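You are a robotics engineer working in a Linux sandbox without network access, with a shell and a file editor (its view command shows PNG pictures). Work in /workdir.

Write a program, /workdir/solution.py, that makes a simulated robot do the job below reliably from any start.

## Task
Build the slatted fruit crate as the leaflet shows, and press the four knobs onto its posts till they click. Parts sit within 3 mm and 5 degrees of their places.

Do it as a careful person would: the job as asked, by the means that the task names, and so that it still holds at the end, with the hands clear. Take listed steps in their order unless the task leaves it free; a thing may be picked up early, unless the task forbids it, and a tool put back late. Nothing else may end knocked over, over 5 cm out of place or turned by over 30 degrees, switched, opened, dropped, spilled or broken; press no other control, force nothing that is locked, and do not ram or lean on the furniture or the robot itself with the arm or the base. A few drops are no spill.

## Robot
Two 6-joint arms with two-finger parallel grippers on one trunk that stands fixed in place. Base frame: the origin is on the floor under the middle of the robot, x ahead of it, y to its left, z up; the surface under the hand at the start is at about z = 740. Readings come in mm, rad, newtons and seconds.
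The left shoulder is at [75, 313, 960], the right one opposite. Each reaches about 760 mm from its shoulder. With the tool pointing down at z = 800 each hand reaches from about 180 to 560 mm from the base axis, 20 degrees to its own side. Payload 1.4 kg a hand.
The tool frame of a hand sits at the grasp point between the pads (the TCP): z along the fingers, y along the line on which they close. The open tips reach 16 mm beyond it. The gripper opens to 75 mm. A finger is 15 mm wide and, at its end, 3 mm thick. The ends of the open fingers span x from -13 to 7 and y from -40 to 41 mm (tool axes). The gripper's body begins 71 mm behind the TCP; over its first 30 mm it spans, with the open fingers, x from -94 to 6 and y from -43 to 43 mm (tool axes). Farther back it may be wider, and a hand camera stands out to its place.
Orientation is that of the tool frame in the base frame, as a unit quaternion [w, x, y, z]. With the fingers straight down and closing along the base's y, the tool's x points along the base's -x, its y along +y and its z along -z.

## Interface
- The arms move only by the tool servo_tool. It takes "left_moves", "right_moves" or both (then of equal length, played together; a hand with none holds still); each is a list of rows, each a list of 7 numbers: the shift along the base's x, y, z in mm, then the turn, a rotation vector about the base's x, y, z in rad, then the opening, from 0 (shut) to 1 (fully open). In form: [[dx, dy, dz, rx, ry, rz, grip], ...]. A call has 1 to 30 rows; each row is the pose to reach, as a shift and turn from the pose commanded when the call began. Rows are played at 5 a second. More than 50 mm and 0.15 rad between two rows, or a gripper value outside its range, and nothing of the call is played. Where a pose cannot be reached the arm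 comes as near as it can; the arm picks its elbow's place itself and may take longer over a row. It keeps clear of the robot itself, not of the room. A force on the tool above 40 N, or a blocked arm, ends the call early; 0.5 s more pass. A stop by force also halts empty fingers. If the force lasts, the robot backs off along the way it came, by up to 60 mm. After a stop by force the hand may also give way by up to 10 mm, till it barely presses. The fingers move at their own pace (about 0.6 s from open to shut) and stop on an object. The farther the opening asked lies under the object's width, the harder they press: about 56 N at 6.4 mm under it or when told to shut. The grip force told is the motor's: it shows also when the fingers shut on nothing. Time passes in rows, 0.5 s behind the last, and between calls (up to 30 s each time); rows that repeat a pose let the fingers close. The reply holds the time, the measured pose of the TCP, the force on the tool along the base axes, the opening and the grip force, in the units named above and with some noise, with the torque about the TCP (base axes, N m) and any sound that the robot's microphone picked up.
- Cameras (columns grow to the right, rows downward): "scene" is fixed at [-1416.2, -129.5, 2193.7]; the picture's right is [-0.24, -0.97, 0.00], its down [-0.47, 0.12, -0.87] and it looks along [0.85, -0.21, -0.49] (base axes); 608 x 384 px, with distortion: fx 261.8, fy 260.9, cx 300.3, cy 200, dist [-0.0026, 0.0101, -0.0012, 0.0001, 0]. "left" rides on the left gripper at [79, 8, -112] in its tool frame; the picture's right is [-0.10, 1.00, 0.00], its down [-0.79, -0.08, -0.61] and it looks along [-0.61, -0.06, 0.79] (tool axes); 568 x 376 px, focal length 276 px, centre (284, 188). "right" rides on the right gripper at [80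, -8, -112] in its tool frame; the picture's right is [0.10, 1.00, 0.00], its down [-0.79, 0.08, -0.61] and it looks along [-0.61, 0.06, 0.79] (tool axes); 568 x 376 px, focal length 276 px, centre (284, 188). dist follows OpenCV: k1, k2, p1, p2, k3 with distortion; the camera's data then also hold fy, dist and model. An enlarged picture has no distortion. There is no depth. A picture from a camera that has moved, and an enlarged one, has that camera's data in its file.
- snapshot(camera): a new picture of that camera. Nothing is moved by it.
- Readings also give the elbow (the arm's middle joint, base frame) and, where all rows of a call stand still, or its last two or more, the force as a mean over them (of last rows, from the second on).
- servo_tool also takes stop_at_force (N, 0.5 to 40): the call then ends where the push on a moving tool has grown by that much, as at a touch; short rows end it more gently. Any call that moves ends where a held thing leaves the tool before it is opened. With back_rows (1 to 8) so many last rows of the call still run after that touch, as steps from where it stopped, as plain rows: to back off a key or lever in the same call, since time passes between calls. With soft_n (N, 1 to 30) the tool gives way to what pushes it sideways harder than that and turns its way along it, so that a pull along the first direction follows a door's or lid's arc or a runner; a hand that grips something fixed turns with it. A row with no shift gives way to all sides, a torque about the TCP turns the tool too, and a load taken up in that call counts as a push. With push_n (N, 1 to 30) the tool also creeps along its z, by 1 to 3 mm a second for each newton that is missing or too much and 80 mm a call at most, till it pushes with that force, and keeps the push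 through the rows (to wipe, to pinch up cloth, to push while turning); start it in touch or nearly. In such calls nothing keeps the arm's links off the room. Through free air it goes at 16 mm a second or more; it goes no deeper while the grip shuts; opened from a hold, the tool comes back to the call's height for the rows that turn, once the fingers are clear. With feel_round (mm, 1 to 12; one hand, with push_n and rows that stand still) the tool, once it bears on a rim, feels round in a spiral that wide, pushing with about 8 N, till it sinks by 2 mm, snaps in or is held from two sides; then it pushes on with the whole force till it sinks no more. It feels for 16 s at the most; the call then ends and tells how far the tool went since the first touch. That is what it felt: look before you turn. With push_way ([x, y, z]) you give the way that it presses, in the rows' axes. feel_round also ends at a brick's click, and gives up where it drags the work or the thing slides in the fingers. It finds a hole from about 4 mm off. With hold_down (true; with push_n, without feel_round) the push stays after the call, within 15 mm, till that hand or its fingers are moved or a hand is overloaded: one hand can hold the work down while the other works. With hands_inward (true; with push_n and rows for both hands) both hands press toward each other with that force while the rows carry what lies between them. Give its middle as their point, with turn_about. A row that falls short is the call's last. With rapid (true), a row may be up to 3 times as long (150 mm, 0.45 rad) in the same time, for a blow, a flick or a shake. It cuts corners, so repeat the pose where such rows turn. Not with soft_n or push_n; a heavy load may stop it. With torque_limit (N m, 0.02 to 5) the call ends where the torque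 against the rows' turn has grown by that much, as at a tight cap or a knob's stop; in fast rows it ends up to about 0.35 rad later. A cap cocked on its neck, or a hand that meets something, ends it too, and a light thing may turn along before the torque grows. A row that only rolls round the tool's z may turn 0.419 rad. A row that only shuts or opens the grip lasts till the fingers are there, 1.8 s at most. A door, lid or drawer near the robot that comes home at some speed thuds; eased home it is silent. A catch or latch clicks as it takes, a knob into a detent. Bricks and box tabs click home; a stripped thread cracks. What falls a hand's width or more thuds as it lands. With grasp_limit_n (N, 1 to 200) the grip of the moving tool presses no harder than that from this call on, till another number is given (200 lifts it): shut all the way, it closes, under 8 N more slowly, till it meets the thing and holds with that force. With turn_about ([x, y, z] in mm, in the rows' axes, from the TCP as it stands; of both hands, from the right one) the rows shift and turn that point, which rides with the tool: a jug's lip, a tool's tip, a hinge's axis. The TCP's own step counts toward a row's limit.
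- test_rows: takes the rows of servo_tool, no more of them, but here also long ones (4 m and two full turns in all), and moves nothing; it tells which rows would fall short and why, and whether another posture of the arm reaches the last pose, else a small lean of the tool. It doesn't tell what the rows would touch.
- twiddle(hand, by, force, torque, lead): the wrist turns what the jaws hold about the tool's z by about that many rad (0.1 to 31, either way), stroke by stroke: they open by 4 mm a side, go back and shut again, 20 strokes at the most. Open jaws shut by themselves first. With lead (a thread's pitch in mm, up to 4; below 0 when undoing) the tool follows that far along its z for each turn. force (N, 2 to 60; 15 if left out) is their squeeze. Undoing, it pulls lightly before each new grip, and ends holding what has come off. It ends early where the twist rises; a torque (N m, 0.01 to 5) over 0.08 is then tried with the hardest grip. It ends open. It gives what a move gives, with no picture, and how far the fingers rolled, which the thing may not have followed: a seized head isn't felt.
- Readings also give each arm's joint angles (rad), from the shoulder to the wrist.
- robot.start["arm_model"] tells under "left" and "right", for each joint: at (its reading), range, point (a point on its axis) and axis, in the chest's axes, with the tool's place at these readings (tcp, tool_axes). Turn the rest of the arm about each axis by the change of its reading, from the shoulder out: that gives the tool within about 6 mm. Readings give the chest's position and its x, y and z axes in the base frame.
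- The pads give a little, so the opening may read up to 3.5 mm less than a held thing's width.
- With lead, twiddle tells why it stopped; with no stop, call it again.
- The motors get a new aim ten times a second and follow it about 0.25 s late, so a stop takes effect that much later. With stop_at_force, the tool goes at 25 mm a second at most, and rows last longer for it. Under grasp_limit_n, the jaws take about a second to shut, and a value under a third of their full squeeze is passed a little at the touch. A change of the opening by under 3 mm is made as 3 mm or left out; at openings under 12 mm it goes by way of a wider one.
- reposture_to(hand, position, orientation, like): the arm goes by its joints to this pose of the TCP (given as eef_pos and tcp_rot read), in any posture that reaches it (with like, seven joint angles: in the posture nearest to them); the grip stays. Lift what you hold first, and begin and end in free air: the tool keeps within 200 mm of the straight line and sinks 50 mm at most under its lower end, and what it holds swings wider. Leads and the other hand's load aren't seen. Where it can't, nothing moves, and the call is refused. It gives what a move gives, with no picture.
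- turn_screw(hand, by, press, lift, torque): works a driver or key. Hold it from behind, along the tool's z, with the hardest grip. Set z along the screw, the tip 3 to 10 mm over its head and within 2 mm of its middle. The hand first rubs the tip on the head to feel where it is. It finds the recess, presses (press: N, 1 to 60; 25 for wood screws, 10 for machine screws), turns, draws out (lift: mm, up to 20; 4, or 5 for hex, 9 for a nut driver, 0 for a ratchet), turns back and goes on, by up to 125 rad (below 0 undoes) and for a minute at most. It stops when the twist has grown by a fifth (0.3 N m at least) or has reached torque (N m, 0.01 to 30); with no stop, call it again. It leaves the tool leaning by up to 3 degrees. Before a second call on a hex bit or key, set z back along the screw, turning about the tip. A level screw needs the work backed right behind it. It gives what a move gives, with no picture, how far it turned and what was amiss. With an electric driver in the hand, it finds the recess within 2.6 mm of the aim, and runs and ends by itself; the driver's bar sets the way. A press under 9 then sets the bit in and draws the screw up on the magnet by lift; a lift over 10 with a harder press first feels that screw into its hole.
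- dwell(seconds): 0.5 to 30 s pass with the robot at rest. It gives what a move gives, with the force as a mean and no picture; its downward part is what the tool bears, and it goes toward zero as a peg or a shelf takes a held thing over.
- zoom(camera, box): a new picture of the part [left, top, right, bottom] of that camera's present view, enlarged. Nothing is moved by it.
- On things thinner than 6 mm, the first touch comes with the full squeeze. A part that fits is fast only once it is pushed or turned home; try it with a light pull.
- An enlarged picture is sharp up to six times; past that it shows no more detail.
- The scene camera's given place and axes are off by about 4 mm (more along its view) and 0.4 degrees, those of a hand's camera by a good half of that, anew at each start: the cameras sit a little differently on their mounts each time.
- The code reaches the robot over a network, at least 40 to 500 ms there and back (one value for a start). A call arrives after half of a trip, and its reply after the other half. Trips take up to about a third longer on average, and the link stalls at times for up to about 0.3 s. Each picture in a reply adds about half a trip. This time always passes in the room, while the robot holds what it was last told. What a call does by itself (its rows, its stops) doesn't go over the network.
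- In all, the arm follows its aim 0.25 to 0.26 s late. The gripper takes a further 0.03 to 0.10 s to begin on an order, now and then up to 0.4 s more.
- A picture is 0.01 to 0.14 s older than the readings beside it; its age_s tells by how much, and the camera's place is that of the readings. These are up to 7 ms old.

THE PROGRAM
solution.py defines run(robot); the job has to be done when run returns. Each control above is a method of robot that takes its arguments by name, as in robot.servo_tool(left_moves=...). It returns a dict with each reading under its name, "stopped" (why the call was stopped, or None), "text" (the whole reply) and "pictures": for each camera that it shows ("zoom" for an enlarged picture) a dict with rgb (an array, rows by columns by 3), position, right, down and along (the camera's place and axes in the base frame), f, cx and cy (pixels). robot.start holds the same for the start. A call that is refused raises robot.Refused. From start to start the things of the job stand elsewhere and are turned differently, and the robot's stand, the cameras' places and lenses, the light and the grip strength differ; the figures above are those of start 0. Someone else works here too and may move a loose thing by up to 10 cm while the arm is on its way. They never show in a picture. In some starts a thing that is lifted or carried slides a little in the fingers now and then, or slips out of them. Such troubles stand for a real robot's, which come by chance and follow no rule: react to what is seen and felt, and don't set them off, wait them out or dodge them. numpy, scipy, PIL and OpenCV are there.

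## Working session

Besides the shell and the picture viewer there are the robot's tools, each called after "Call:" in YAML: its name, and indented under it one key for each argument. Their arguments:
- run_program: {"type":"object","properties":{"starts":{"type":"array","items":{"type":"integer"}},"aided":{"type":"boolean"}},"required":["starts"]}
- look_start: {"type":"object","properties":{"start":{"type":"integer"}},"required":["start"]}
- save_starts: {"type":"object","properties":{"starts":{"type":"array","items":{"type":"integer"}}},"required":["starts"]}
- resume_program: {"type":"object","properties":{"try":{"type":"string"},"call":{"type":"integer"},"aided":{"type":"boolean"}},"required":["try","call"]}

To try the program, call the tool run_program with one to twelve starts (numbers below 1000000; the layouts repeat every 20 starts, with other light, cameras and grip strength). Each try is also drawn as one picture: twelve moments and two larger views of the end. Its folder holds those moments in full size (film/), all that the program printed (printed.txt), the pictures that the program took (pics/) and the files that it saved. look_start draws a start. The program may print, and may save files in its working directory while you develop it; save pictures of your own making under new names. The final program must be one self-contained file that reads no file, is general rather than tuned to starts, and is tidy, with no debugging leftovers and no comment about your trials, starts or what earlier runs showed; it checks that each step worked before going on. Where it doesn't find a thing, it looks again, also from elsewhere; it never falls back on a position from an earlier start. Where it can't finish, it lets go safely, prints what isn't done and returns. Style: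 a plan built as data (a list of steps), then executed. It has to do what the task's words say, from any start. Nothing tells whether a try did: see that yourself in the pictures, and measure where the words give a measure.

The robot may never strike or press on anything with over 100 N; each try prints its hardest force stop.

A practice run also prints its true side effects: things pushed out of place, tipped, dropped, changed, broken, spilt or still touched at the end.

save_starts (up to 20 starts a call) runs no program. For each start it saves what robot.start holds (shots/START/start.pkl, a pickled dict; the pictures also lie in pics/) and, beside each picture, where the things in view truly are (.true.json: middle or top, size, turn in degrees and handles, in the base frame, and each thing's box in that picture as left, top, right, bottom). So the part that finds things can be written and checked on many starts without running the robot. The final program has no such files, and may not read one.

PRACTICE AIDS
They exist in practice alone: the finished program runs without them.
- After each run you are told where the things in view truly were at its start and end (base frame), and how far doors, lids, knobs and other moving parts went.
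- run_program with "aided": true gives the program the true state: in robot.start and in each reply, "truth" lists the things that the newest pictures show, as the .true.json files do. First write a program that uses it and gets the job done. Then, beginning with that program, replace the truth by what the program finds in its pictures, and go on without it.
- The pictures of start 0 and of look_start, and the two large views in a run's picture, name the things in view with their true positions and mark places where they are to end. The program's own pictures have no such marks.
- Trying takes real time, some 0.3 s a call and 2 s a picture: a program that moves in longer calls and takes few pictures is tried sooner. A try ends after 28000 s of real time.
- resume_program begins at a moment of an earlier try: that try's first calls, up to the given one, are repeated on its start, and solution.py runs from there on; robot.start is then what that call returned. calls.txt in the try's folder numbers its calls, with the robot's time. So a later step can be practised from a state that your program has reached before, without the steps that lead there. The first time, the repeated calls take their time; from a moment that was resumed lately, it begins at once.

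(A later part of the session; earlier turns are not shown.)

```bash
cd /workdir && cat src/h_builder.py
```

```text
# ---------------------------------------------------------------- the job

# Where the left arm's tool goes to look over the table (x, y, z, heading, tilt); the right arm mirrors it.
VIEWS = [(330, 150, 950, -0.5, 0.05), (300, 330, 960, 0.0, 0.0), (330, 480, 950, 0.4, 0.05), (220, 220, 950, -0.3, -0.1),
         (460, 170, 940, 1.2, 0.1), (460, 500, 940, -1.2, 0.1), (420, 160, 940, -1.2, 0.15), (430, 330, 950, 0.1, 0.2),
         (400, 440, 940, 1.3, 0.1), (260, 420, 950, 1.0, 0.0), (400, 60, 950, -0.2, 0.3), (280, 60, 940, -1.4, 0.0)]
ATTEMPTS = 8
KNOB_PUSH, SLAT_PUSH = 34.0, 20.0  # newtons at the most


def view_pose(arm, view):
    x, y, z, heading, tilt = view
    return frame((x, arm.side * y, z), tool_down(arm.side * heading, tilt))


class Builder(Rig):
    """Carries out the steps of the plan."""

    def __init__(self, robot, plan):
        self.crate = Part("crate", WOOD)
        self.seats = [seat for step in plan for seat in step.seats]
        parts = [Part(seat.kind, seat.colour) for seat in self.seats]
        super().__init__(robot, [self.crate] + sorted(parts, key=lambda p: (-p.size[0], -p.colour)))
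        self.planner = self.crate_planned = None

    def unfilled(self, seats):
        filled = [part.seat.name for part in self.world.stock if part.seat]
        return [seat for seat in seats if seat.name not in filled]

    def is_loaded(self):
        return any(arm.load for arm in self.arms)

    # -- looking around

    def calibrate(self, step):
        """Finds how the cameras sit, from pictures that show the fingertips against changing backgrounds."""
        for arm in self.arms:
            pictures = []
            for view in VIEWS[3::-1]:
                self.travel(arm, view_pose(arm, view))
                pictures.append(self.snapshot(arm))
            if not self.world.fit_fingertips(arm, pictures):
                raise Failure(f"the {arm.hand} camera does not show the fingertips")
            note("mount", arm.errors[MOUNT][:3], self.world.tipdev)  # DEV

    def survey(self, step):
        """Finds the parts and the table's edges."""
        shots = []
        for arm, view in itertools.product(self.arms[::-1], VIEWS[:6]):
            self.travel(arm, view_pose(arm, view))
            picture = self.look(arm)
            shots.append((arm, arm.angles, picture, self.world.blind(arm, picture)[0]))
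        self.find_missing()
        views = [(picture, arm.correction(angles) @ picture.read_pose @ inv(arm.mount) @ arm.camera_in_tool(), blind)
                 for arm, angles, picture, blind in shots]
        self.planner = Planner(self.world, Table(self.world, views))

    def close_views(self, point, distances=(150, 210, 270), tilts=(0, 0.35, -0.3, 0.6)):
        """Arms and tool poses from which the camera of an empty hand looks at a point from nearby, from several sides."""
        floor = TABLE_Z + (POST_TOP + 45) * (self.crate.pose is None)
        arms = [] if self.is_loaded() else sorted(self.arms, key=lambda arm: norm(arm.shoulder - point))
        for arm, turn in itertools.product(arms, (0, 1.2, -1.2)):
            x, y, _ = point - arm.shoulder
            for distance, tilt in itertools.product(distances, tilts):
                tool = frame(point, tool_down(np.arctan2(y, x) + turn, tilt)) @ frame((0, 0, -distance))
                if (tool[2, 3] > floor and arm.solve(tool)[1] > REACH_MARGIN
                        and self.world.clearances([tool], FULL_OPENING)[0] > 25):
                    yield arm, tool
                    break

    def views_for(self, part):
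        """Arms and tool poses from which to look for a part: where it last was, at what was glimpsed, and all over."""
        views, visited = [(arm, view_pose(arm, view)) for arm, view in itertools.product(self.arms, VIEWS[::-1])], []
        if part.last_pose is not None:
            point = np.r_[part.last_pose[:2, 3], TABLE_Z]
            views.sort(key=lambda view: norm(apply(view[1], (-90, 0, 200)) - point) + 150 * (view[0] not in self.out))
            yield from self.close_views(point)
        for view in views:
            while self.glimpses and part.kind in SLAT_LENGTH:
                point = self.glimpses.pop()
                if all(norm(point - other) > 60 for other in visited) and not self.world.is_taken(point):
                    visited.append(point)
                    note("glimpse", point.round(0))  # DEV
                    yield from itertools.islice(self.close_views(point), 3)
            yield view

    def in_doubt(self, part):
        """Whether a part is missing, or is a knob of which it is not clear how it stands or lies."""
        if part.pose is None or part.kind != "knob" or part.parent or self.is_loaded():
            return part.pose is None
        return part.odds[unlike_stances(part.pose)].max() > -0.7 * CERTAIN

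    def inspect(self, knob):
        """Looks at a knob from several sides until it is clear how it stands or lies, or as clear as can be."""
        for arm, tool in self.close_views(knob.pose[:3, 3], (90, 130, 165), (0.35, 0.15, 0.6, 0)):
            self.travel(arm, tool)
            self.look(arm)
            if knob.pose is None or not self.in_doubt(knob):
                return
        knob.odds = -CERTAIN * unlike_stances(knob.pose)

    def find_missing(self):
        """Looks from one place after another until every part is found. If that fails, all are to be found anew."""
        searches = {part: self.views_for(part) for part in self.world.stock}
        while doubtful := list(filter(self.in_doubt, self.world.stock)):
            if doubtful[0].pose is not None:
                self.inspect(doubtful[0])
            elif view := next(searches[doubtful[0]], None):
                self.travel(*view)
                self.look(view[0])
            else:
                for part in self.world.on(None):
                    self.world.forget(part)
                raise Failure(f"the {doubtful[0]} is nowhere to be seen")
        self.glimpses.clear()

    def still_near(self, part, planned):
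        """The part's pose, provided that it has not been moved from where it was planned with."""
        if part not in self.world.parts or separation(self.world.pose(part), planned, 40) > 17:
            raise Failure(f"the {part} is no longer where it was")
        return self.world.pose(part)

    # -- taking and setting down

    def come_down(self, arm, part, hold, opening, rise):
        """Brings the fingers down to a pose relative to a part, under the camera's eye."""
        planned = self.world.pose(part)

        def goal(height):
            return raised(self.still_near(part, planned) @ hold, height)

        self.planner.failed.append((arm, goal(0)))
        arm.grip = opening / FULL_OPENING
        self.travel(arm, self.drawn_in(arm, goal(rise + 45), 0, np.inf))
        self.look(arm)
        for _ in range(4):
            self.travel(arm, goal(rise))
            self.look(arm)
            miss = difference(goal(rise), arm.tool())
            if norm(miss[:3]) < 3 and norm(miss[3:]) < 0.03:
                break
        support = self.support.get(part, UNSEEN)
        if support.length > 30 and support.share < 0.35:
            self.world.forget(part)
        if self.world.clearances(line(arm.tool(), goal(0), 8), opening).min() < 1:
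            raise Failure(f"something lies too near the {part}")
        if self.straight(arm, goal(0), 7)["stopped"]:
            raise Failure(f"the fingers met something at the {part}")
        self.look(arm)
        miss = difference(goal(0), arm.tool())
        note("at", part, miss[:3].round(1), np.degrees(miss[3:]).round(1), level=2)  # DEV
        if 2.5 < norm(miss[:3]) < 11:
            self.straight(arm, goal(0), 5)
        if separation(goal(0), arm.tool()) > 7:
            raise Failure(f"the arm does not get to the {part}")

    def close_on(self, arm, part, hold, width, rise):
        self.come_down(arm, part, hold, width + 14, rise)
        self.set_opening(arm, 0)
        if not width - 4 <= arm.opening <= width + 2:
            self.set_opening(arm, width + 14)
            self.world.forget(part)
            raise Failure(f"the fingers did not get the {part}")
        self.planner.failed.pop()

    def take(self, grasp):
        arm, part, pose, hold = grasp
        note("take", arm.hand, part, pose[:3, 3].round(0), "hold", hold.pose[:3, 3].round(0), round(np.arcsin(hold.pose[0, 2]), 2))  # DEV
        part.pose = inv(self.world.parent_pose(part)) @ pose
        self.close_on(arm, part, hold.taking, width_held(part, hold.pose), part.size[2] + 6)
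        lift = 32 if part.parent is None else max(10, POST_TOP + 20 - part.pose[2, 3])
        offset = difference(inv(arm.tool()) @ self.world.pose(part), inv(hold.taking)) * (1, 0, 1, 0, 1, 0)
        self.world.put(part, arm, displaced(inv(hold.pose), offset), np.array([1.0, 0.3, 1.0, 0.008, 0.015, 0.008]))
        arm.load = part
        self.straight(arm, raised(arm.tool(), lift), 10)
        self.look(arm)

    def let_go(self, arm, width):
        arm.load = None
        self.set_opening(arm, width + 12)

    def rise(self, arm, height):
        self.follow(arm, self.upward(arm, arm.tool(), height))

    def set_down(self, arm, spot):
        part = arm.load
        note("set down", part, spot[:3, 3].round(0), np.degrees(yaw_of(spot)).round(0))  # DEV
        hold = inv(part.pose)
        width, release = width_held(part, hold), spot @ release_pose(part, hold)
        self.travel(arm, raised(release, 32) @ inv(part.pose))
        self.look(arm)
        way = [raised(release, height) @ inv(part.pose) for height in (4, 12, 22)]
        if self.world.clearances(way, width + 12, (part, part.pose)).min() < 1:
            raise Failure(f"the place for the {part} is no longer free")
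        self.straight(arm, raised(release, 0.5) @ inv(part.pose), 7)
        pose = self.world.pose(part)
        self.let_go(arm, width)
        self.world.put(part, None, flat(*pose[:2, 3], spot[2, 3], yaw_of(pose)), lying(part, spot, 2.0))
        if is_tipped(hold):
            self.world.forget(part)
        if width < part.size[1]:
            self.straight(arm, arm.tool() @ frame((0, 0, -70)), 9)
        self.rise(arm, arm.tool()[2, 3] + 55)
        self.look(arm)
        self.find_missing()

    def move(self, grasp, spot):
        self.take(grasp)
        self.set_down(grasp.arm, spot)

    def push(self, arm, part, tool, shift):
        """Slides a part along the table with the fingertips."""
        note("push", arm.hand, part, part.pose[:3, 3].round(0), shift[:2, 3].round(0))  # DEV
        self.come_down(arm, part, inv(part.pose) @ tool, PUSH_OPENING, KNOB_HEIGHT + 6)
        ahead = unit(shift[:3, 3])
        self.straight(arm, frame(8 * ahead) @ shift @ arm.tool(), 6)
        self.straight(arm, frame(-6 * ahead) @ arm.tool(), 6)
        self.world.put(part, None, shift @ self.world.pose(part), lying(part, part.pose, 5.0))
        self.rise(arm, TABLE_Z + 110)
        self.look(arm)

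    # -- the crate's place

    def arrange(self, step=None):
        """Draws the crate to where the arms reach all its sides, after clearing its way."""
        for _ in range(20):
            self.find_missing()
            goal, shifts = self.planner.crate_place(self.unfilled(self.seats))
            if shifts:
                self.move(*shifts[0])
            elif goal is None:
                return
            else:
                self.pull(*self.planner.drag(goal))
        raise Failure("the crate could not be brought within reach")

    def pull(self, arm, hold, way):
        crate = self.crate
        note("pull", arm.hand, hold[:3, 3].round(0), "to", way[-1][:2, 3].round(0), np.degrees(yaw_of(way[-1])).round(0))  # DEV
        rise = POST_TOP + 28 - hold[2, 3]
        self.close_on(arm, crate, hold, 2 * POST_RADIUS, rise)
        hold = raised(inv(crate.pose) @ arm.tool(), 1)
        self.follow(arm, [pose @ hold for pose in way[1:]])
        self.let_go(arm, SLAT_WIDTH)
        pose = arm.tool() @ inv(hold)
        self.world.put(crate, None, flat(*pose[:2, 3], TABLE_Z, yaw_of(pose)), resting(4.0, 0.04))
        self.rise(arm, arm.tool()[2, 3] + rise + 15)
        self.look(arm)

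    # -- building

    def build(self, step):
        """Fills a step's seats, the one that is hardest to reach first."""
        while seats := self.unfilled(step.seats):
            self.find_missing()
            seat = min(seats, key=lambda s: len(self.planner.uses(s)))
            if not self.planner.uses(seat):
                self.arrange()
            grasp = self.planner.fitting_grasp(seat) or self.bring_to_hand(seat)
            self.crate_planned = self.crate.pose
            self.take(grasp)
            self.still_near(self.crate, self.crate_planned)
            pose = self.planner.way_in(grasp.arm, seat, inv(grasp.part.pose), margin=REACH_MARGIN / 2)
            if pose is None:
                raise Failure(f"the {grasp.part} cannot be brought to its place as it is held")
            self.fit_on(grasp.arm, seat._replace(pose=pose))

    def bring_to_hand(self, seat):
        """Makes a part that cannot go straight to its seat ready for that, and gives the grasp for it."""
        planner = self.planner
        for _ in range(6):
            parts = planner.loose(seat)
            shifts = itertools.chain((planner.shift(part, planner.uses(seat)) for part in parts),
                                     map(planner.unblocking, parts))
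            if shift := next(filter(None, shifts), None):
                self.move(*shift)
            elif nudge := next(filter(None, map(planner.nudge, parts)), None):
                self.push(*nudge)
            else:
                self.arrange()
            self.find_missing()
            if grasp := planner.fitting_grasp(seat):
                return grasp
        raise Failure("no part for this step can be brought within reach")

    def fit_on(self, arm, seat):
        """Puts the load onto its posts and sees that it is home."""
        part, self.clicked = arm.load, False
        self.travel(arm, self.tool_for(arm, seat, 12))
        self.look(arm)
        hold = inv(part.pose)
        try:
            if part.kind == "knob":
                self.enter(arm, seat, 9)
                self.press(arm, self.tool_for(arm, seat, -KNOB_DEPTH), KNOB_PUSH)
            else:
                self.slide_down(arm, self.enter(arm, seat, 12), 12)
            part.seat = seat if self.clicked or part.kind != "knob" else None
        except Slip as slip:
            print(slip)
        self.let_go(arm, part.size[1])
        self.world.put(part, self.crate, seat.pose, np.array([0.7, 0.7, 3.0, 0.02, 0.02, 0.005]))
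        self.rise(arm, TABLE_Z + POST_TOP + 45)
        self.look(arm)
        if not self.seems_seated(arm, part, seat):
            self.push_home(arm, part, seat, hold)
        part.seat, miss = seat, difference(part.pose, seat.pose) * (1, 1, 0, 0, 0, 1)
        self.world.put(part, self.crate, displaced(seat.pose, miss), resting(0.5, 0.004))

    def tool_for(self, arm, seat, height):
        """The tool's pose that holds the load's underside so far above the posts' tips, over its seat."""
        return self.still_near(self.crate, self.crate_planned) @ raised(seat.pose, entry_height(seat) + height) @ inv(arm.load.pose)

    def hole_offsets(self, arm, seat):
        """Where the lower mouths of the load's holes are, seen from the tips of their posts."""
        part = arm.load
        mouths = (part.holes if part.kind in SLAT_LENGTH else np.zeros((1, 3))) - UP * part.size[2] / 2
        tips = apply(raised(seat.pose, entry_height(seat)), mouths)
        return apply(inv(self.still_near(self.crate, self.crate_planned)) @ self.world.pose(part), mouths) - tips

    def line_up(self, arm, seat):
        """Brings the load's holes just over the posts' tips."""
        gain = np.ones(6)
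        for tolerance in np.linspace(1.0, 2.2, 9):
            self.straight(arm, displaced(arm.tool(), gain * difference(self.tool_for(arm, seat, 4), arm.tool())), 4)
            self.look(arm)
            offsets = self.hole_offsets(arm, seat)
            note("line up", offsets.ravel().round(1), level=2)  # DEV
            if norm(offsets[:, :2]).max() < tolerance and np.ptp(offsets[:, 2]) < 4:
                return
            gain[:] = 0.7
            gain[2] *= not 1 < offsets[:, 2].min() < 8
        raise Failure(f"the {arm.load} could not be lined up with the posts")

    def enter(self, arm, seat, depth):
        """Sets the load on the posts' tips and sees that it has gone over them. Gives the aim at which it did.

        A slat hides its near post, so where it catches, that end is tried a little to either side.
        """
        outward = np.sign(seat.pose[:3, 3] @ seat.pose[:3, 1]) * (seat.kind != "knob")
        for aside in outward * np.array([0, 2.5, -2.5, 3.5]):
            aim = seat._replace(pose=seat.pose @ flat(0, 0.7 * aside, 0, -aside / 380))
            self.line_up(arm, aim)
            stopped = self.straight(arm, self.tool_for(arm, aim, -depth), 3)["stopped"]
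            self.world.loosen(arm.load, in_hand(2.0, 0.06))
            self.world.loosen(self.crate, resting(1.0, 0.005))
            self.look(arm)
            offsets = self.hole_offsets(arm, seat)
            note("entered", offsets.ravel().round(1), arm.force, stopped)  # DEV
            if self.clicked or (not stopped and offsets[:, 2].max() < -depth / 2 and norm(offsets[:, :2]).max() < 5):
                return aim
            self.straight(arm, raised(arm.tool(), depth + 8), 4)
            self.world.loosen(arm.load, in_hand(1.0, 0.03))
            self.look(arm)
        raise Failure(f"the {arm.load} would not go onto the posts")

    def slide_down(self, arm, seat, depth):
        """Takes the slat in the hand down its two posts, from that depth to as low as the gripper has room."""
        heights = np.arange(-depth, 2 - entry_height(seat), -2.0)
        clear = self.world.clearances([self.tool_for(arm, seat, h) for h in heights], WORK_OPENING - 2) > 2.5
        last = heights[max(0, np.cumprod(clear).sum() - 1)]
        for height in np.linspace(-depth, last, 2 + int(-last // 60))[1:]:
            if self.straight(arm, self.tool_for(arm, seat, height), 6)["stopped"]:
                break
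            self.world.loosen(self.crate, resting(1.0, 0.005))
        note("release", round(entry_height(seat) + last), "above the seat", arm.force, level=2)  # DEV

    def press(self, arm, goal, limit):
        """Presses down over goal until a click or that push, keeping the soft arm from straying sideways."""
        goal, start, force, sent = arm.as_read(goal), arm.read_pose, arm.force[2], np.zeros(6)
        for _ in range(30):
            if self.clicked or arm.force[2] - force > limit:
                break
            step = difference(goal, arm.read_pose) * (0.8, 0.8, 0, 0.6, 0.6, 0.6) - (0, 0, 2.5, 0, 0, 0)
            if self.servo(arm, [step / 2, step])["stopped"]:
                return
            sent += step
            note("press", difference(arm.read_pose, goal)[:3].round(1), arm.force, level=2)  # DEV
        note("pressed", self.clicked, arm.force, (sent - difference(arm.read_pose, start))[:3].round(1))  # DEV
        self.servo(arm, np.linspace(0, 1, 7)[1:, None] * (difference(arm.read_pose, start) - sent))

    def seems_seated(self, arm, part, seat):
        """Whether a part that has been let go of is home. Looks again from higher up when in doubt."""
        for height in (0, 25, 25):
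            if height:
                self.travel(arm, self.drawn_in(arm, raised(arm.tool(), height), 0, np.inf))
                self.look(arm)
            if part not in self.world.parts:
                raise Failure(f"the {part} has not stayed on the crate")
            miss, support = difference(part.pose, seat.pose), self.support.get(part, UNSEEN)
            seen = support.share > 0.55 and support.length > 40
            note("seated", part, miss[:3].round(1), np.degrees(miss[3:]).round(1), np.round(support, 2))  # DEV
            if self.clicked or (part.seat and seen and norm(miss[:3]) < 4.5 and norm(miss[3:]) < 0.05):
                return True
        if part.seat is None and not (seen and norm(miss[:2]) < 4.5):
            if not seen:
                self.world.forget(part)
            raise Failure(f"the {part} has missed its posts")
        return False

    def push_home(self, arm, part, seat, hold):
        """Presses on a part with the shut fingertips: a knob must click, a slat must stop them at its height."""
        def goal(height):
            return self.still_near(self.crate, self.crate_planned) @ raised(seat.pose, height) @ hold

        hold = raised(hold, part.size[2] / 2 - lowest(gripper_solids(0), hold))
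        self.set_opening(arm, 0)
        self.travel(arm, goal(20 + max(0, part.pose[2, 3] - seat.pose[2, 3])))
        self.look(arm)
        if not self.straight(arm, goal(7), 4)["stopped"]:
            self.press(arm, goal(0), KNOB_PUSH if part.kind == "knob" else SLAT_PUSH)
        self.look(arm)
        height = arm.tool()[2, 3] - goal(0)[2, 3]
        note("pushed home", part, round(height, 1), self.clicked, level=0)  # DEV
        self.rise(arm, TABLE_Z + POST_TOP + 45)
        if part.pose is None:
            self.world.put(part, self.crate, seat.pose, perched(part))
        if not (self.clicked if part.kind == "knob" else abs(height) < 4.5):
            part.seat = None
            self.world.loosen(part, perched(part))
            self.look(arm)
            raise Failure(f"the {part} has not gone all the way down")

    # -- when something has gone wrong

    def put_away(self, arm):
        """Sets the load down on a free spot from which it is easily taken again."""
        part = arm.load
        uses = self.planner.all_uses(part)
        spot = self.planner.free_spot(arm, part, inv(part.pose), self.world.pose(part), *self.planner.spots(part, uses), uses)
        if spot is None:
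            raise Failure(f"there is no room to set the {part} down")
        self.set_down(arm, spot)

    def back_off(self):
        """Opens empty hands and raises the hands clear of the posts."""
        for arm in self.out:
            if not arm.load:
                self.set_opening(arm, max(arm.opening, WORK_OPENING - 2))
            self.rise(arm, TABLE_Z + POST_TOP + 40)

    def start_over(self):
        """Gets back to empty hands, with every part found and each loose one flat on the table if possible."""
        self.back_off()
        if self.planner is not None:
            self.find_missing()
            for arm in (arm for arm in self.arms if arm.load):
                self.put_away(arm)
            for part in (part for part in self.world.on(self.crate) if part.seat is None):
                grasp = next(self.planner.clear_grasps(self.planner.carrying_options(part)), None)
                if grasp is None:
                    raise Failure(f"the {part} cannot be taken off the posts")
                self.take(grasp)
                self.put_away(grasp.arm)
            for part in sorted(self.planner.loose(), key=lambda p: -p.pose[2, 3]):
                if not lies_flat(part) and (shift := self.planner.shift(part, self.planner.all_uses(part))):
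                    self.move(*shift)

    def withdraw(self, step=None):
        for arm in list(self.out):
            self.park(arm)

    def give_up(self):
        """Sets down what the hands hold and takes them away, as far as that can be done safely."""
        actions = [self.back_off] + [functools.partial(self.put_away, arm) for arm in self.arms if arm.load]
        for action in actions + [self.withdraw]:
            try:
                action()
            except Failure as failure:
                print(f"stopping: {failure}")

    def carry_out(self, step):
        """Runs a step, starting it over from what the cameras show whenever it goes wrong."""
        for attempt in range(ATTEMPTS):
            try:
                if attempt:
                    self.start_over()
                step.action(self, step)
                return True
            except (Failure, np.linalg.LinAlgError) as failure:
                print(f"{step.name}: {failure}")
        return False


Step = namedtuple("Step", "name action seats", defaults=[()])


def layer(number, kind, colour):
    height = RUNNER_HEIGHT + (number + 0.5) * SLAT_HEIGHT
    places = [(i * POST_X, 0, height, np.pi / 2) if kind == "short" else (0, i * POST_Y, height, 0) for i in (1, -1)]
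    return [Seat(f"layer {number}, side {side}", kind, colour, flat(*place)) for side, place in enumerate(places)]


KNOB_SEATS = [Seat(f"post {number}", "knob", BROWN, flat(x, y, POST_TOP - KNOB_DEPTH + KNOB_HEIGHT / 2, 0))
              for number, (x, y) in enumerate(POSTS)]
PLAN = [
    Step("calibrate the hand cameras", Builder.calibrate),
    Step("find the parts", Builder.survey),
    Step("bring the floor within reach", Builder.arrange),
    Step("first two short slats", Builder.build, layer(0, "short", WOOD)),
    Step("two long plain slats", Builder.build, layer(1, "long", WOOD)),
    Step("second two short slats", Builder.build, layer(2, "short", WOOD)),
    Step("two long red slats", Builder.build, layer(3, "long", RED)),
    Step("last two short slats", Builder.build, layer(4, "short", WOOD)),
    Step("two long green slats", Builder.build, layer(5, "long", GREEN)),
    Step("four knobs", Builder.build, KNOB_SEATS),
    Step("take the hands away", Builder.withdraw),
]
```

```bash
cd /workdir && ls runs/020_start614 runs/020_start614/film runs/020_start614/pics | head -60; cat runs/020_start614/printed.txt; tail -30 runs/020_start614/calls.txt | cut -c1-200; cat src/d_world.py
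```

```text
runs/020_start614:
calls.txt
film
film.png
log.pkl
notes.txt
pics
printed.txt
solution.py
states.pkl
table.png

runs/020_start614/film:
00_0s.png
01_35s.png
02_74s.png
03_109s.png
04_160s.png
05_225s.png
06_315s.png
07_436s.png
08_597s.png
09_700s.png
10_821s.png
11_915s.png

runs/020_start614/pics:
000_left.json
000_left.png
000_right.json
000_right.png
000_scene.json
000_scene.png
004_left.json
004_left.png
006_left.json
006_left.png
009_left.json
009_left.png
011_left.json
011_left.png
015_right.json
015_right.png
018_right.json
018_right.png
020_right.json
020_right.png
023_right.json
023_right.png
025_right.json
025_right.png
028_right.json
028_right.png
031_right.json
031_right.png
034_right.json
034_right.png
037_right.json
037_right.png
040_right.json
the knob slipped out of the fingers
Not done: four knobs; take the hands away
calls 543 cpu 132 sim 914
514 877.1 s snapshot
515 879.0 s servo_tool
516 879.3 s snapshot
517 880.8 s servo_tool
518 881.0 s snapshot
519 882.5 s servo_tool
520 882.8 s snapshot
521 884.8 s servo_tool
522 886.4 s servo_tool
523 887.9 s servo_tool
524 888.2 s snapshot
525 889.9 s servo_tool
526 890.1 s snapshot
527 891.7 s servo_tool
528 892.0 s snapshot
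529 894.0 s servo_tool
530 895.1 s servo_tool
531 896.5 s servo_tool
532 897.6 s servo_tool
533 899.0 s servo_tool
534 900.0 s servo_tool
535 901.5 s servo_tool
536 902.5 s servo_tool
537 904.0 s servo_tool
538 905.0 s servo_tool
539 906.4 s servo_tool
540 907.4 s servo_tool
541 908.9 s servo_tool
542 909.9 s servo_tool
543 914.5 s servo_tool

# ---------------------------------------------------------------- the model of the table

FAR = 30.0  # clearances are told up to this
CLOSE_RANGE = 300.0  # up to this distance a camera tells the details of a part
GRAZE = 2.0  # fingertips may come this much nearer to the table than to parts
CONTOUR, CREASE, RIM = range(3)
Edges = namedtuple("Edges", "owner point normal inside outside trust colour outline weight")
Support = namedtuple("Support", "length share")
UNSEEN = Support(0, 0)


def resting(shift, turn):
    """Uncertainty of a part that lies flat."""
    return np.array([shift, shift, 0.05, 2e-4, 2e-4, turn])


def lying(part, pose, shift):
    """Uncertainty of a part that has been found or left on the table or on other parts."""
    sigma = resting(shift, shift / 100 if part.kind != "knob" else 0.15 if abs(pose[2, 2]) < 0.5 else 1e-3)
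    if pose[2, 3] > TABLE_Z + 13:
        sigma[2:5] = 5.0, 0.08, 0.08
    return sigma


def in_hand(shift, turn):
    """Uncertainty of a part between the pads, which leave it free only in their plane."""
    return np.array([shift, 0.05 * shift, shift, 0.08 * turn, turn, 0.08 * turn])


def perched(part):
    """Uncertainty of a part that may have caught anywhere on its posts."""
    return np.array([2.0, 2.0, 25.0, 0.1, 0.1, 1e-3 if part.kind == "knob" else 0.04])


class World:
    """Kalman filter over the arms' errors and the parts' poses, fed by edges in pictures."""

    def __init__(self, arms, stock):
        self.arms, self.stock = arms, stock
        sigma = []
        for thing in arms + stock:
            own = ARM_SIGMA if thing in arms else np.ones(6)
            thing.slot = len(sigma) + np.arange(len(own))
            sigma.extend(own)
        self.cov = np.diag(np.square(sigma))
        # The model's axes turn with the right arm's first joint, whose error thus passes to the left arm.
        left, right = (arm.slot[[STAND.start, ZERO.start]] for arm in arms)
        self.cov[left, left], self.cov[right, right] = np.square([(6.0, 0.016), (0.5, 0.001)])

    @property
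    def parts(self):
        """The parts whose place is known."""
        return [p for p in self.stock if p.pose is not None and (p.parent not in self.stock or p.parent.pose is not None)]

    def put(self, part, parent, pose, sigma):
        part.parent, part.pose = parent, pose
        self.cov[part.slot], self.cov[:, part.slot] = 0, 0
        self.loosen(part, sigma)

    def put_as_seen(self, part, pose, arm, sigma):
        """Puts a part on the table where a camera has seen it, so that it shares that camera's error."""
        self.put(part, None, pose, sigma)
        twist, eye = self.jacobian(arm, of_camera=True), arm.camera()[:3, 3]
        ends = []
        for point in apply(pose, [(-50, 0, 0), (50, 0, 0)]):
            motion = twist[:3] + np.cross(twist[3:].T, point).T
            ends.append(motion - np.outer((point - eye) / (point - eye)[2], motion[2]))
        mix = np.eye(len(self.cov))
        mix[part.slot[:2]] += (ends[0] + ends[1])[:2] / 2
        mix[part.slot[5]] += np.cross(UP, pose[:3, 0]) @ (ends[1] - ends[0]) / 100
        self.cov = mix @ self.cov @ mix.T

    def forget(self, part):
        part.last_pose, part.parent, part.pose = self.pose(part), None, None

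    def on(self, parent):
        return [part for part in self.parts if part.parent is parent]

    def loosen(self, part, sigma):
        self.cov[part.slot, part.slot] += np.square(sigma)

    def arm_moved(self, arm, travel):
        """A joint that has turned sits anew in its play."""
        kept = np.exp(-np.abs(travel) / 0.05 - norm(travel) / 0.5)
        index = arm.slot[PLAY]
        arm.errors[PLAY] *= kept
        self.cov[index] *= kept[:, None]
        self.cov[:, index] *= kept
        self.cov[index, index] += ARM_SIGMA[PLAY] ** 2 * (1.01 - kept ** 2)

    def parent_pose(self, part):
        if part.parent is None:
            return np.eye(4)
        return part.parent.tool() if part.parent in self.arms else self.pose(part.parent)

    def pose(self, part):
        return self.parent_pose(part) @ part.pose

    def jacobian(self, thing, of_camera=False):
        """Twists of a part, a tool or a camera per unit of each unknown."""
        result = np.zeros((6, len(self.cov)))
        if thing in self.arms:
            result[:, thing.slot] = thing.jacobian(of_camera)
        elif thing is not None:
            result = self.jacobian(thing.parent)
            result[:, thing.slot] = twists(self.parent_pose(thing)[:3, :3], self.pose(thing)[:3, 3])
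        return result

    def shift(self, step):
        for arm in self.arms:
            arm.errors = arm.errors + step[arm.slot]
        for part in self.parts:
            part.pose = displaced(part.pose, step[part.slot])

    def save(self):
        return self.cov.copy(), [arm.errors.copy() for arm in self.arms], [(p, p.pose) for p in self.stock]

    def restore(self, saved):
        cov, errors, poses = saved
        self.cov = cov.copy()
        for arm, values in zip(self.arms, errors):
            arm.errors = values.copy()
        for part, pose in poses:
            part.pose = pose

    def is_taken(self, point):
        return any(solid.clearance(apply(inv(self.pose(part)), point)) < 10 for part in self.parts for solid in part.solids)

    def clearances(self, tools, opening, load=None, ignore=(), planned=()):
        """For each tool pose, how far the hand and its load stay from the known and the planned parts.

        The load and the planned parts are pairs of a part and its pose.
        """
        bodies = [(solid, np.eye(4)) for solid in gripper_solids(opening) + CAMERA + [WRIST]]
        if load:
            bodies += [(solid, load[1]) for solid in load[0].solids]
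        corners = np.vstack([apply(pose, solid.corners) for solid, pose in bodies])
        others = [(p, self.pose(p)) for p in self.parts if p not in ignore and p.parent not in self.arms]
        others += planned
        cloud = np.vstack([apply(pose, p.cloud) for p, pose in others] + [np.zeros((0, 3))])
        obstacles = [(solid, inv(pose), apply(pose, solid.centre)) for p, pose in others for solid in p.solids]
        result = []
        for tool in tools:
            tips = apply(tool, corners)
            nearest = min(FAR, tips[:, 2].min() - TABLE_Z + GRAZE)
            around = cloud[((cloud > tips.min(0) - FAR) & (cloud < tips.max(0) + FAR)).all(1)]
            for solid, pose in bodies if len(around) else ():
                nearest = min(nearest, solid.clearance(apply(inv(tool @ pose), around)).min())
            low = tips[tips[:, 2] < TABLE_Z + POST_TOP + FAR]
            for solid, into, centre in obstacles if len(low) else ():
                if norm(centre - tool[:3, 3]) < solid.radius + 220:
                    nearest = min(nearest, solid.clearance(apply(into, low)).min())
            result.append(nearest)
        return np.array(result)

    # -- what a camera should see

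    def cast(self, camera, rays):
        """For rays in the camera's frame: distance, part number, colour and shade of what they meet."""
        distance, owner = np.full(len(rays), 1e4), np.full(len(rays), -1)
        colour, lit = np.zeros(len(rays), int), np.ones(len(rays))
        for number, part in enumerate(self.parts):
            pose = self.pose(part)
            view = inv(pose) @ camera
            local = rays @ view[:3, :3].T
            for solid in part.solids:
                reach, face = solid.hit(view[:3, 3], local)
                nearer = reach < distance
                distance[nearer], owner[nearer], colour[nearer] = reach[nearer], number, solid.colour
                lit[nearer] = solid.normals[face[nearer]] @ pose[2, :3]
        for part in self.on(self.stock[0]):
            at = apply(inv(self.pose(part)) @ camera, rays * distance[:, None])
            beneath = (np.abs(at[:, :2]) < part.size[:2] / 2 + 3).all(1) & (at[:, 2] < -part.size[2] / 2 - 2)
            lit[beneath & (owner >= 0)] = 0
        return distance, owner, colour, SHADES[colour] - 0.4 * (1 - lit)[:, None] * UP

    def blind(self, arm, picture):
        """Masks of what the grippers hide: of all parts, and of the part in the hand."""
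        scale = picture.f / 276
        tool, own = inv(arm.camera_in_tool()), gripper_solids(arm.opening)
        hidden = picture.cover(own, tool, 8 * scale)
        other = self.arms[1 - self.arms.index(arm)]
        hidden |= picture.cover(gripper_solids(other.opening) + [WRIST], inv(arm.camera()) @ other.tool(), 14 * scale)
        return hidden, picture.cover(own[:1], tool, 2 * scale)

    def explained(self, camera, picture, parts=None):
        """Mask of the parts whose place is known, or of some of them."""
        mask = np.zeros(picture.size[::-1], bool)
        for part in self.parts if parts is None else parts:
            mask |= picture.cover(part.solids, inv(camera) @ self.pose(part), 2)
        return mask

    def facing_edges(self, part, eye):
        """A part's edge points as seen from eye: points, steps along the edge, steps inward, colour and kind."""
        groups = []
        for solid in (s for s in part.solids if s.colour != BLACK):
            facing = (solid.normals @ eye > solid.offsets)[solid.faces]
            for kind, show in (CONTOUR, facing[:, 0] != facing[:, 1]), (CREASE, facing.all(1) & solid.sharp):
                points = solid.points[show]
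                groups.append((points, solid.steps[show], 0.02 * (solid.centre - points), solid.colour, kind))
        if len(part.rims) and not isinstance(part.parent, Part):
            show = (eye[2] - part.rims[:, 0, 2]) * np.sign(part.rims[:, 0, 2]) > 0.25 * norm(eye)
            points, steps = part.rims[show, 0], part.rims[show, 1]
            groups.append((points, steps, 0.1 * (points * (1, 1, 0) - part.holes[(points[:, 0] > 0) * 1]), part.colour, RIM))
        points, steps, inward, colours, kinds = zip(*groups)
        counts = [len(group) for group in points]
        return np.vstack(points), np.vstack(steps), np.vstack(inward), np.repeat(colours, counts), np.repeat(kinds, counts)

    def edges(self, arm, picture, blind):
        """The model's edge points that this picture should show, with the shades on their two sides."""
        camera, found = arm.camera(), []
        for number, part in enumerate(self.parts):
            view = inv(camera) @ self.pose(part)
            points, steps, inward, colour, kind = self.facing_edges(part, inv(view)[:3, 3])
            at = apply(view, points)
            pixels = picture.project(at)
            step, inward = (picture.project(apply(view, points + way)) - pixels for way in (steps, inward))
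            normal = unit(step[:, ::-1] * (1, -1))
            normal *= np.where((normal * inward).sum(1) > 0, -1, 1)[:, None]
            stride = np.maximum(1, (3.5 // np.maximum(norm(step), 0.3)).astype(int))
            keep = (at[:, 2] > 30) & picture.contains(pixels, 4) & (np.arange(len(points)) % stride == 0)
            keep[keep] = ~blind[part.parent is arm][tuple(pixels[keep].astype(int).T[::-1])]
            found.append([column[keep] for column in (np.full(len(at), number), points, at, normal, colour, kind,
                                                      norm(step) * stride)])
        owner, point, at, normal, colour, kind, length = (np.concatenate(column) for column in zip(*found))
        pixels, depth, n = picture.project(at), norm(at), len(owner)
        probes = np.vstack([pixels - 1.5 * normal, pixels + 1.5 * normal])
        distance, met, met_colour, shade = self.cast(camera, picture.rays(probes))
        inside, outside, beyond = shade[:n], shade[n:], met_colour[n:]
        keep = (met[:n] == owner) & (met_colour[:n] == colour) & (np.abs(distance[:n] - depth) < 0.05 * depth)
        keep &= distance[n:] > 0.96 * depth
        alike = (beyond == colour) & (kind == CONTOUR)
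        outside[alike] -= 0.45 * UP
        outside[kind == RIM] -= 0.8 * UP
        trust = np.where((beyond == BACKGROUND)[:, None], (1, 1, 0.0), (1, 1, 0.4))
        if arm.load is not None:
            fingers = picture.cover(gripper_solids(arm.opening)[1:], inv(arm.camera_in_tool()), 2)
            by_finger = fingers[tuple(probes[n:].astype(int).T[::-1])]
            outside[by_finger], trust[by_finger], alike[by_finger] = SHADES[BLACK], (1, 1, 0.1), False
            keep &= ~by_finger | (arm.load.kind != "knob")
        keep &= (((outside - inside) ** 2 * trust).sum(1) > 0.02) & (~alike | (distance[n:] > depth + 6))
        outline = np.maximum(beyond, WOOD + (beyond > 0) * 1) != np.maximum(colour, BROWN)
        weight = np.minimum(length / 10, 1.0) * np.where(beyond == colour, 0.7, 1.0)
        return Edges(*(c[keep] for c in (owner, point, normal, inside, outside, trust, colour, outline, weight)))

    def linearise(self, arm, picture, edges):
        """The edge points' pixels and depths, and how the pixels move per unit of each unknown."""
        camera, own = arm.camera(), self.jacobian(arm, of_camera=True)
        at, motion = np.zeros((len(edges.owner), 3)), np.zeros((len(edges.owner), 3, len(self.cov)))
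        for number in np.unique(edges.owner):
            part, rows = self.parts[number], edges.owner == number
            points = apply(self.pose(part), edges.point[rows])
            twist = self.jacobian(part) - own
            at[rows] = apply(inv(camera), points)
            motion[rows] = camera[:3, :3].T @ (twist[:3] - cross_matrices(points) @ twist[3:])
        slopes = at[:, :2, None] / at[:, 2:, None]
        return picture.project(at), at[:, 2], (motion[:, :2] - slopes * motion[:, 2:]) * picture.f / at[:, 2:, None]

    # -- fitting

    def _search(self, motion, score):
        """A random search, from coarse to fine, for the change of the unknowns whose pixel shifts score best."""
        root = np.linalg.cholesky(self.cov)
        variances, mixes = np.linalg.eigh(root.T @ motion.T @ motion @ root / len(motion))
        count = np.clip((variances > 0.5).sum(), 1, 8)
        spreads, changes = np.sqrt(variances[-count:]), root @ mixes[:, -count:]
        modes, random = (motion @ changes).T, np.random.default_rng(0)
        trials = np.vstack([np.zeros(count), 1.3 * random.normal(size=(3000, count))])
        for blur in (4.0, 4.0, 2.5, 2.5, 1.5):
            elite = trials[np.argsort((trials ** 2).sum(1) - score(trials @ modes, blur))[:30]]
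            steps = np.minimum(0.6, 0.45 * blur / spreads) * random.normal(size=(1000, count))
            trials = np.vstack([elite, elite[random.integers(30, size=1000)] + steps])
        return changes @ elite[0]

    def _guesses(self, arm, picture, blind):
        """Starting points for a fit: no change, the best match of all edges, and that of the coloured areas."""
        edges = self.edges(arm, picture, blind)
        guesses = [np.zeros(len(self.cov))]
        if len(edges.owner) < 20:
            return guesses
        pixels, _, motion = self.linearise(arm, picture, edges)
        across = (motion * edges.normal[:, :, None]).sum(1)
        span, seen = 24, (~blind[0]).astype(np.float32)
        likeness = np.maximum(picture.profiles(edges, pixels, span)[1], 0) ** 2 * edges.weight[:, None]
        some = np.arange(len(pixels))[::1 + len(pixels) // 700]
        outline = np.flatnonzero(edges.outline)[::1 + edges.outline.sum() // 400]

        def edge_score(shifts, blur):
            smooth = cv2.GaussianBlur(likeness[some], (31, 1), 2 * blur - 2)
            return smooth[np.arange(len(some)), np.clip(2 * (shifts + span) + 0.5, 0, 4 * span).astype(int)].sum(1)

        def area_score(shifts, blur):
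            maps = np.stack([cv2.GaussianBlur(m * seen, (0, 0), blur) for m in picture.maps])
            maps /= cv2.GaussianBlur(seen, (0, 0), blur) + 0.02
            moved, step = pixels[outline] + shifts.reshape(len(shifts), -1, 2), blur * edges.normal[outline]
            inner, outer = (np.clip(moved + sign * step, 0, picture.size - 1).astype(int).T for sign in (-1, 1))
            colour = edges.colour[outline, None]
            return (maps[colour, inner[1], inner[0]] - maps[colour, outer[1], outer[0]]).sum(0)

        found = [self._search(across[some], edge_score)]
        if len(outline) >= 20:
            found.append(self._search(motion[outline].reshape(-1, len(self.cov)), area_score))
        for guess in found:
            if all(np.percentile(np.abs(across @ (guess - other)), 90) > 1.5 for other in guesses):
                guesses.append(guess)
        return guesses

    def _refine(self, arm, picture, blind, moved):
        """Fits the model's edges to the real ones from a guess. Gives a score and each part's support."""
        prior = np.linalg.inv(self.cov)
        self.shift(moved)
        for limit in (5.0, 4.0, 3.0, 2.0):
            edges = self.edges(arm, picture, blind)
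            if len(edges.owner) < 10:
                self.shift(-moved)
                return -np.inf, {}
            pixels, depth, motion = self.linearise(arm, picture, edges)
            rows = (motion * edges.normal[:, :, None]).sum(1)
            reach = np.clip(1.5 + 2.5 * np.sqrt((rows @ self.cov * rows).sum(1)), 2.0, limit)
            offset, quality = picture.find_edges(edges, pixels, reach)
            noise = np.hypot(0.35, 0.15 * picture.f / depth)
            step = np.zeros(len(prior))
            for width in (1.0, 0.6, 0.4, 0.3):
                inlier = 1 / (1 + ((offset - rows @ step) / np.maximum(1.6 * noise, width * reach)) ** 2) ** 2
                weight = edges.weight * inlier * np.clip(2.5 * quality - 0.5, 0, 1) / noise ** 2
                information = prior + rows.T * weight @ rows
                step = np.linalg.solve(information, rows.T @ (weight * offset) - prior @ moved)
            self.shift(step)
            moved = moved + step
        cov = np.linalg.inv(information)
        self.cov = (cov + cov.T) / 2
        good = (quality > 0.3) & (np.abs(offset - rows @ step) < 2.5 * noise + 0.3)
        length = edges.weight * 10 * depth / picture.f * np.where(edges.outline, 1.0, 0.4)
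        self.traces.append((edges, pixels + (rows @ step)[:, None] * edges.normal, offset - rows @ step, quality, good))  # DEV
        support = {}
        for number in np.unique(edges.owner):
            part, own = self.parts[number], edges.owner == number
            zones = [own]
            if part.kind in SLAT_LENGTH and part.parent is None:
                across = own & (np.abs(edges.point[:, 1]) < SLAT_WIDTH / 2 - 0.5)
                ends = [across & (way * edges.point[:, 0] > 0) for way in (-1, 1)]
                zones += [end for end in ends if length[end].sum() > 30 and depth[end].mean() < CLOSE_RANGE]
            support[part] = Support(length[own].sum(), min(np.average(good[z], weights=length[z]) for z in zones))
        return edges.weight @ (good * quality - 0.3) - 0.15 * moved @ prior @ moved, support

    def fit(self, arm, picture):
        """Fits the model to a picture. Gives each part's visible edge length and the share of it that was found."""
        if not self.parts:
            return {}
        self.traces = []  # DEV
        blind, before, results = self.blind(arm, picture), self.save(), []
        for guess in self._guesses(arm, picture, blind):
            self.restore(before)
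            results.append((*self._refine(arm, picture, blind, guess), self.save()))
        _, support, after = max(results, key=lambda result: result[0])
        self.scores = np.array([r[0] for r in results]); self.trace = self.traces[min(self.scores.argmax(), len(self.traces) - 1)] if self.traces else None  # DEV
        self.restore(after)
        return support

    def fit_fingertips(self, arm, pictures):
        """Finds how the camera sits on the gripper from where the open fingertips are in its pictures."""
        light = np.minimum(np.max([p.shades[..., 2] + 2 * norm(p.shades[..., :2]) for p in pictures], axis=0), 0.1)
        tips = grid([7.0], [-39.4, 39.4], [11.0])

        def expected(errors):
            return pictures[0].project(apply(inv(displaced(arm.mount, errors)), tips))

        found = []
        for corner in expected(np.zeros(6)).astype(int) - (22, 20):
            window = light[corner[1]:corner[1] + 48, corner[0]:corner[0] + 44]
            labels = cv2.connectedComponents((window < np.percentile(window[-12:], 20) / 2).astype(np.uint8))[1]
            finger = np.bincount(labels[-1], labels[-1] > 0).argmax()
            found.append(np.argwhere(labels == finger)[:60].mean(0)[::-1] + 0.5 + corner)
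        now = expected(arm.errors[MOUNT])
        rows = np.zeros((4, len(self.cov)))
        for index, step in zip(arm.slot[MOUNT], 1e-4 * np.eye(6)):
            rows[:, index] = (expected(arm.errors[MOUNT] + step) - now).ravel() / 1e-4
        miss, spread = (found - now).ravel(), rows @ self.cov @ rows.T + 0.8 ** 2 * np.eye(4)
        self.tipdev = np.array(found).ravel().round(1), miss.round(1), round(miss @ np.linalg.solve(spread, miss), 1)  # DEV
        if miss @ np.linalg.solve(spread, miss) > 25:
            return False
        gain = self.cov @ rows.T @ np.linalg.inv(spread)
        self.shift(gain @ miss)
        self.cov -= gain @ spread @ gain.T
        return True
```

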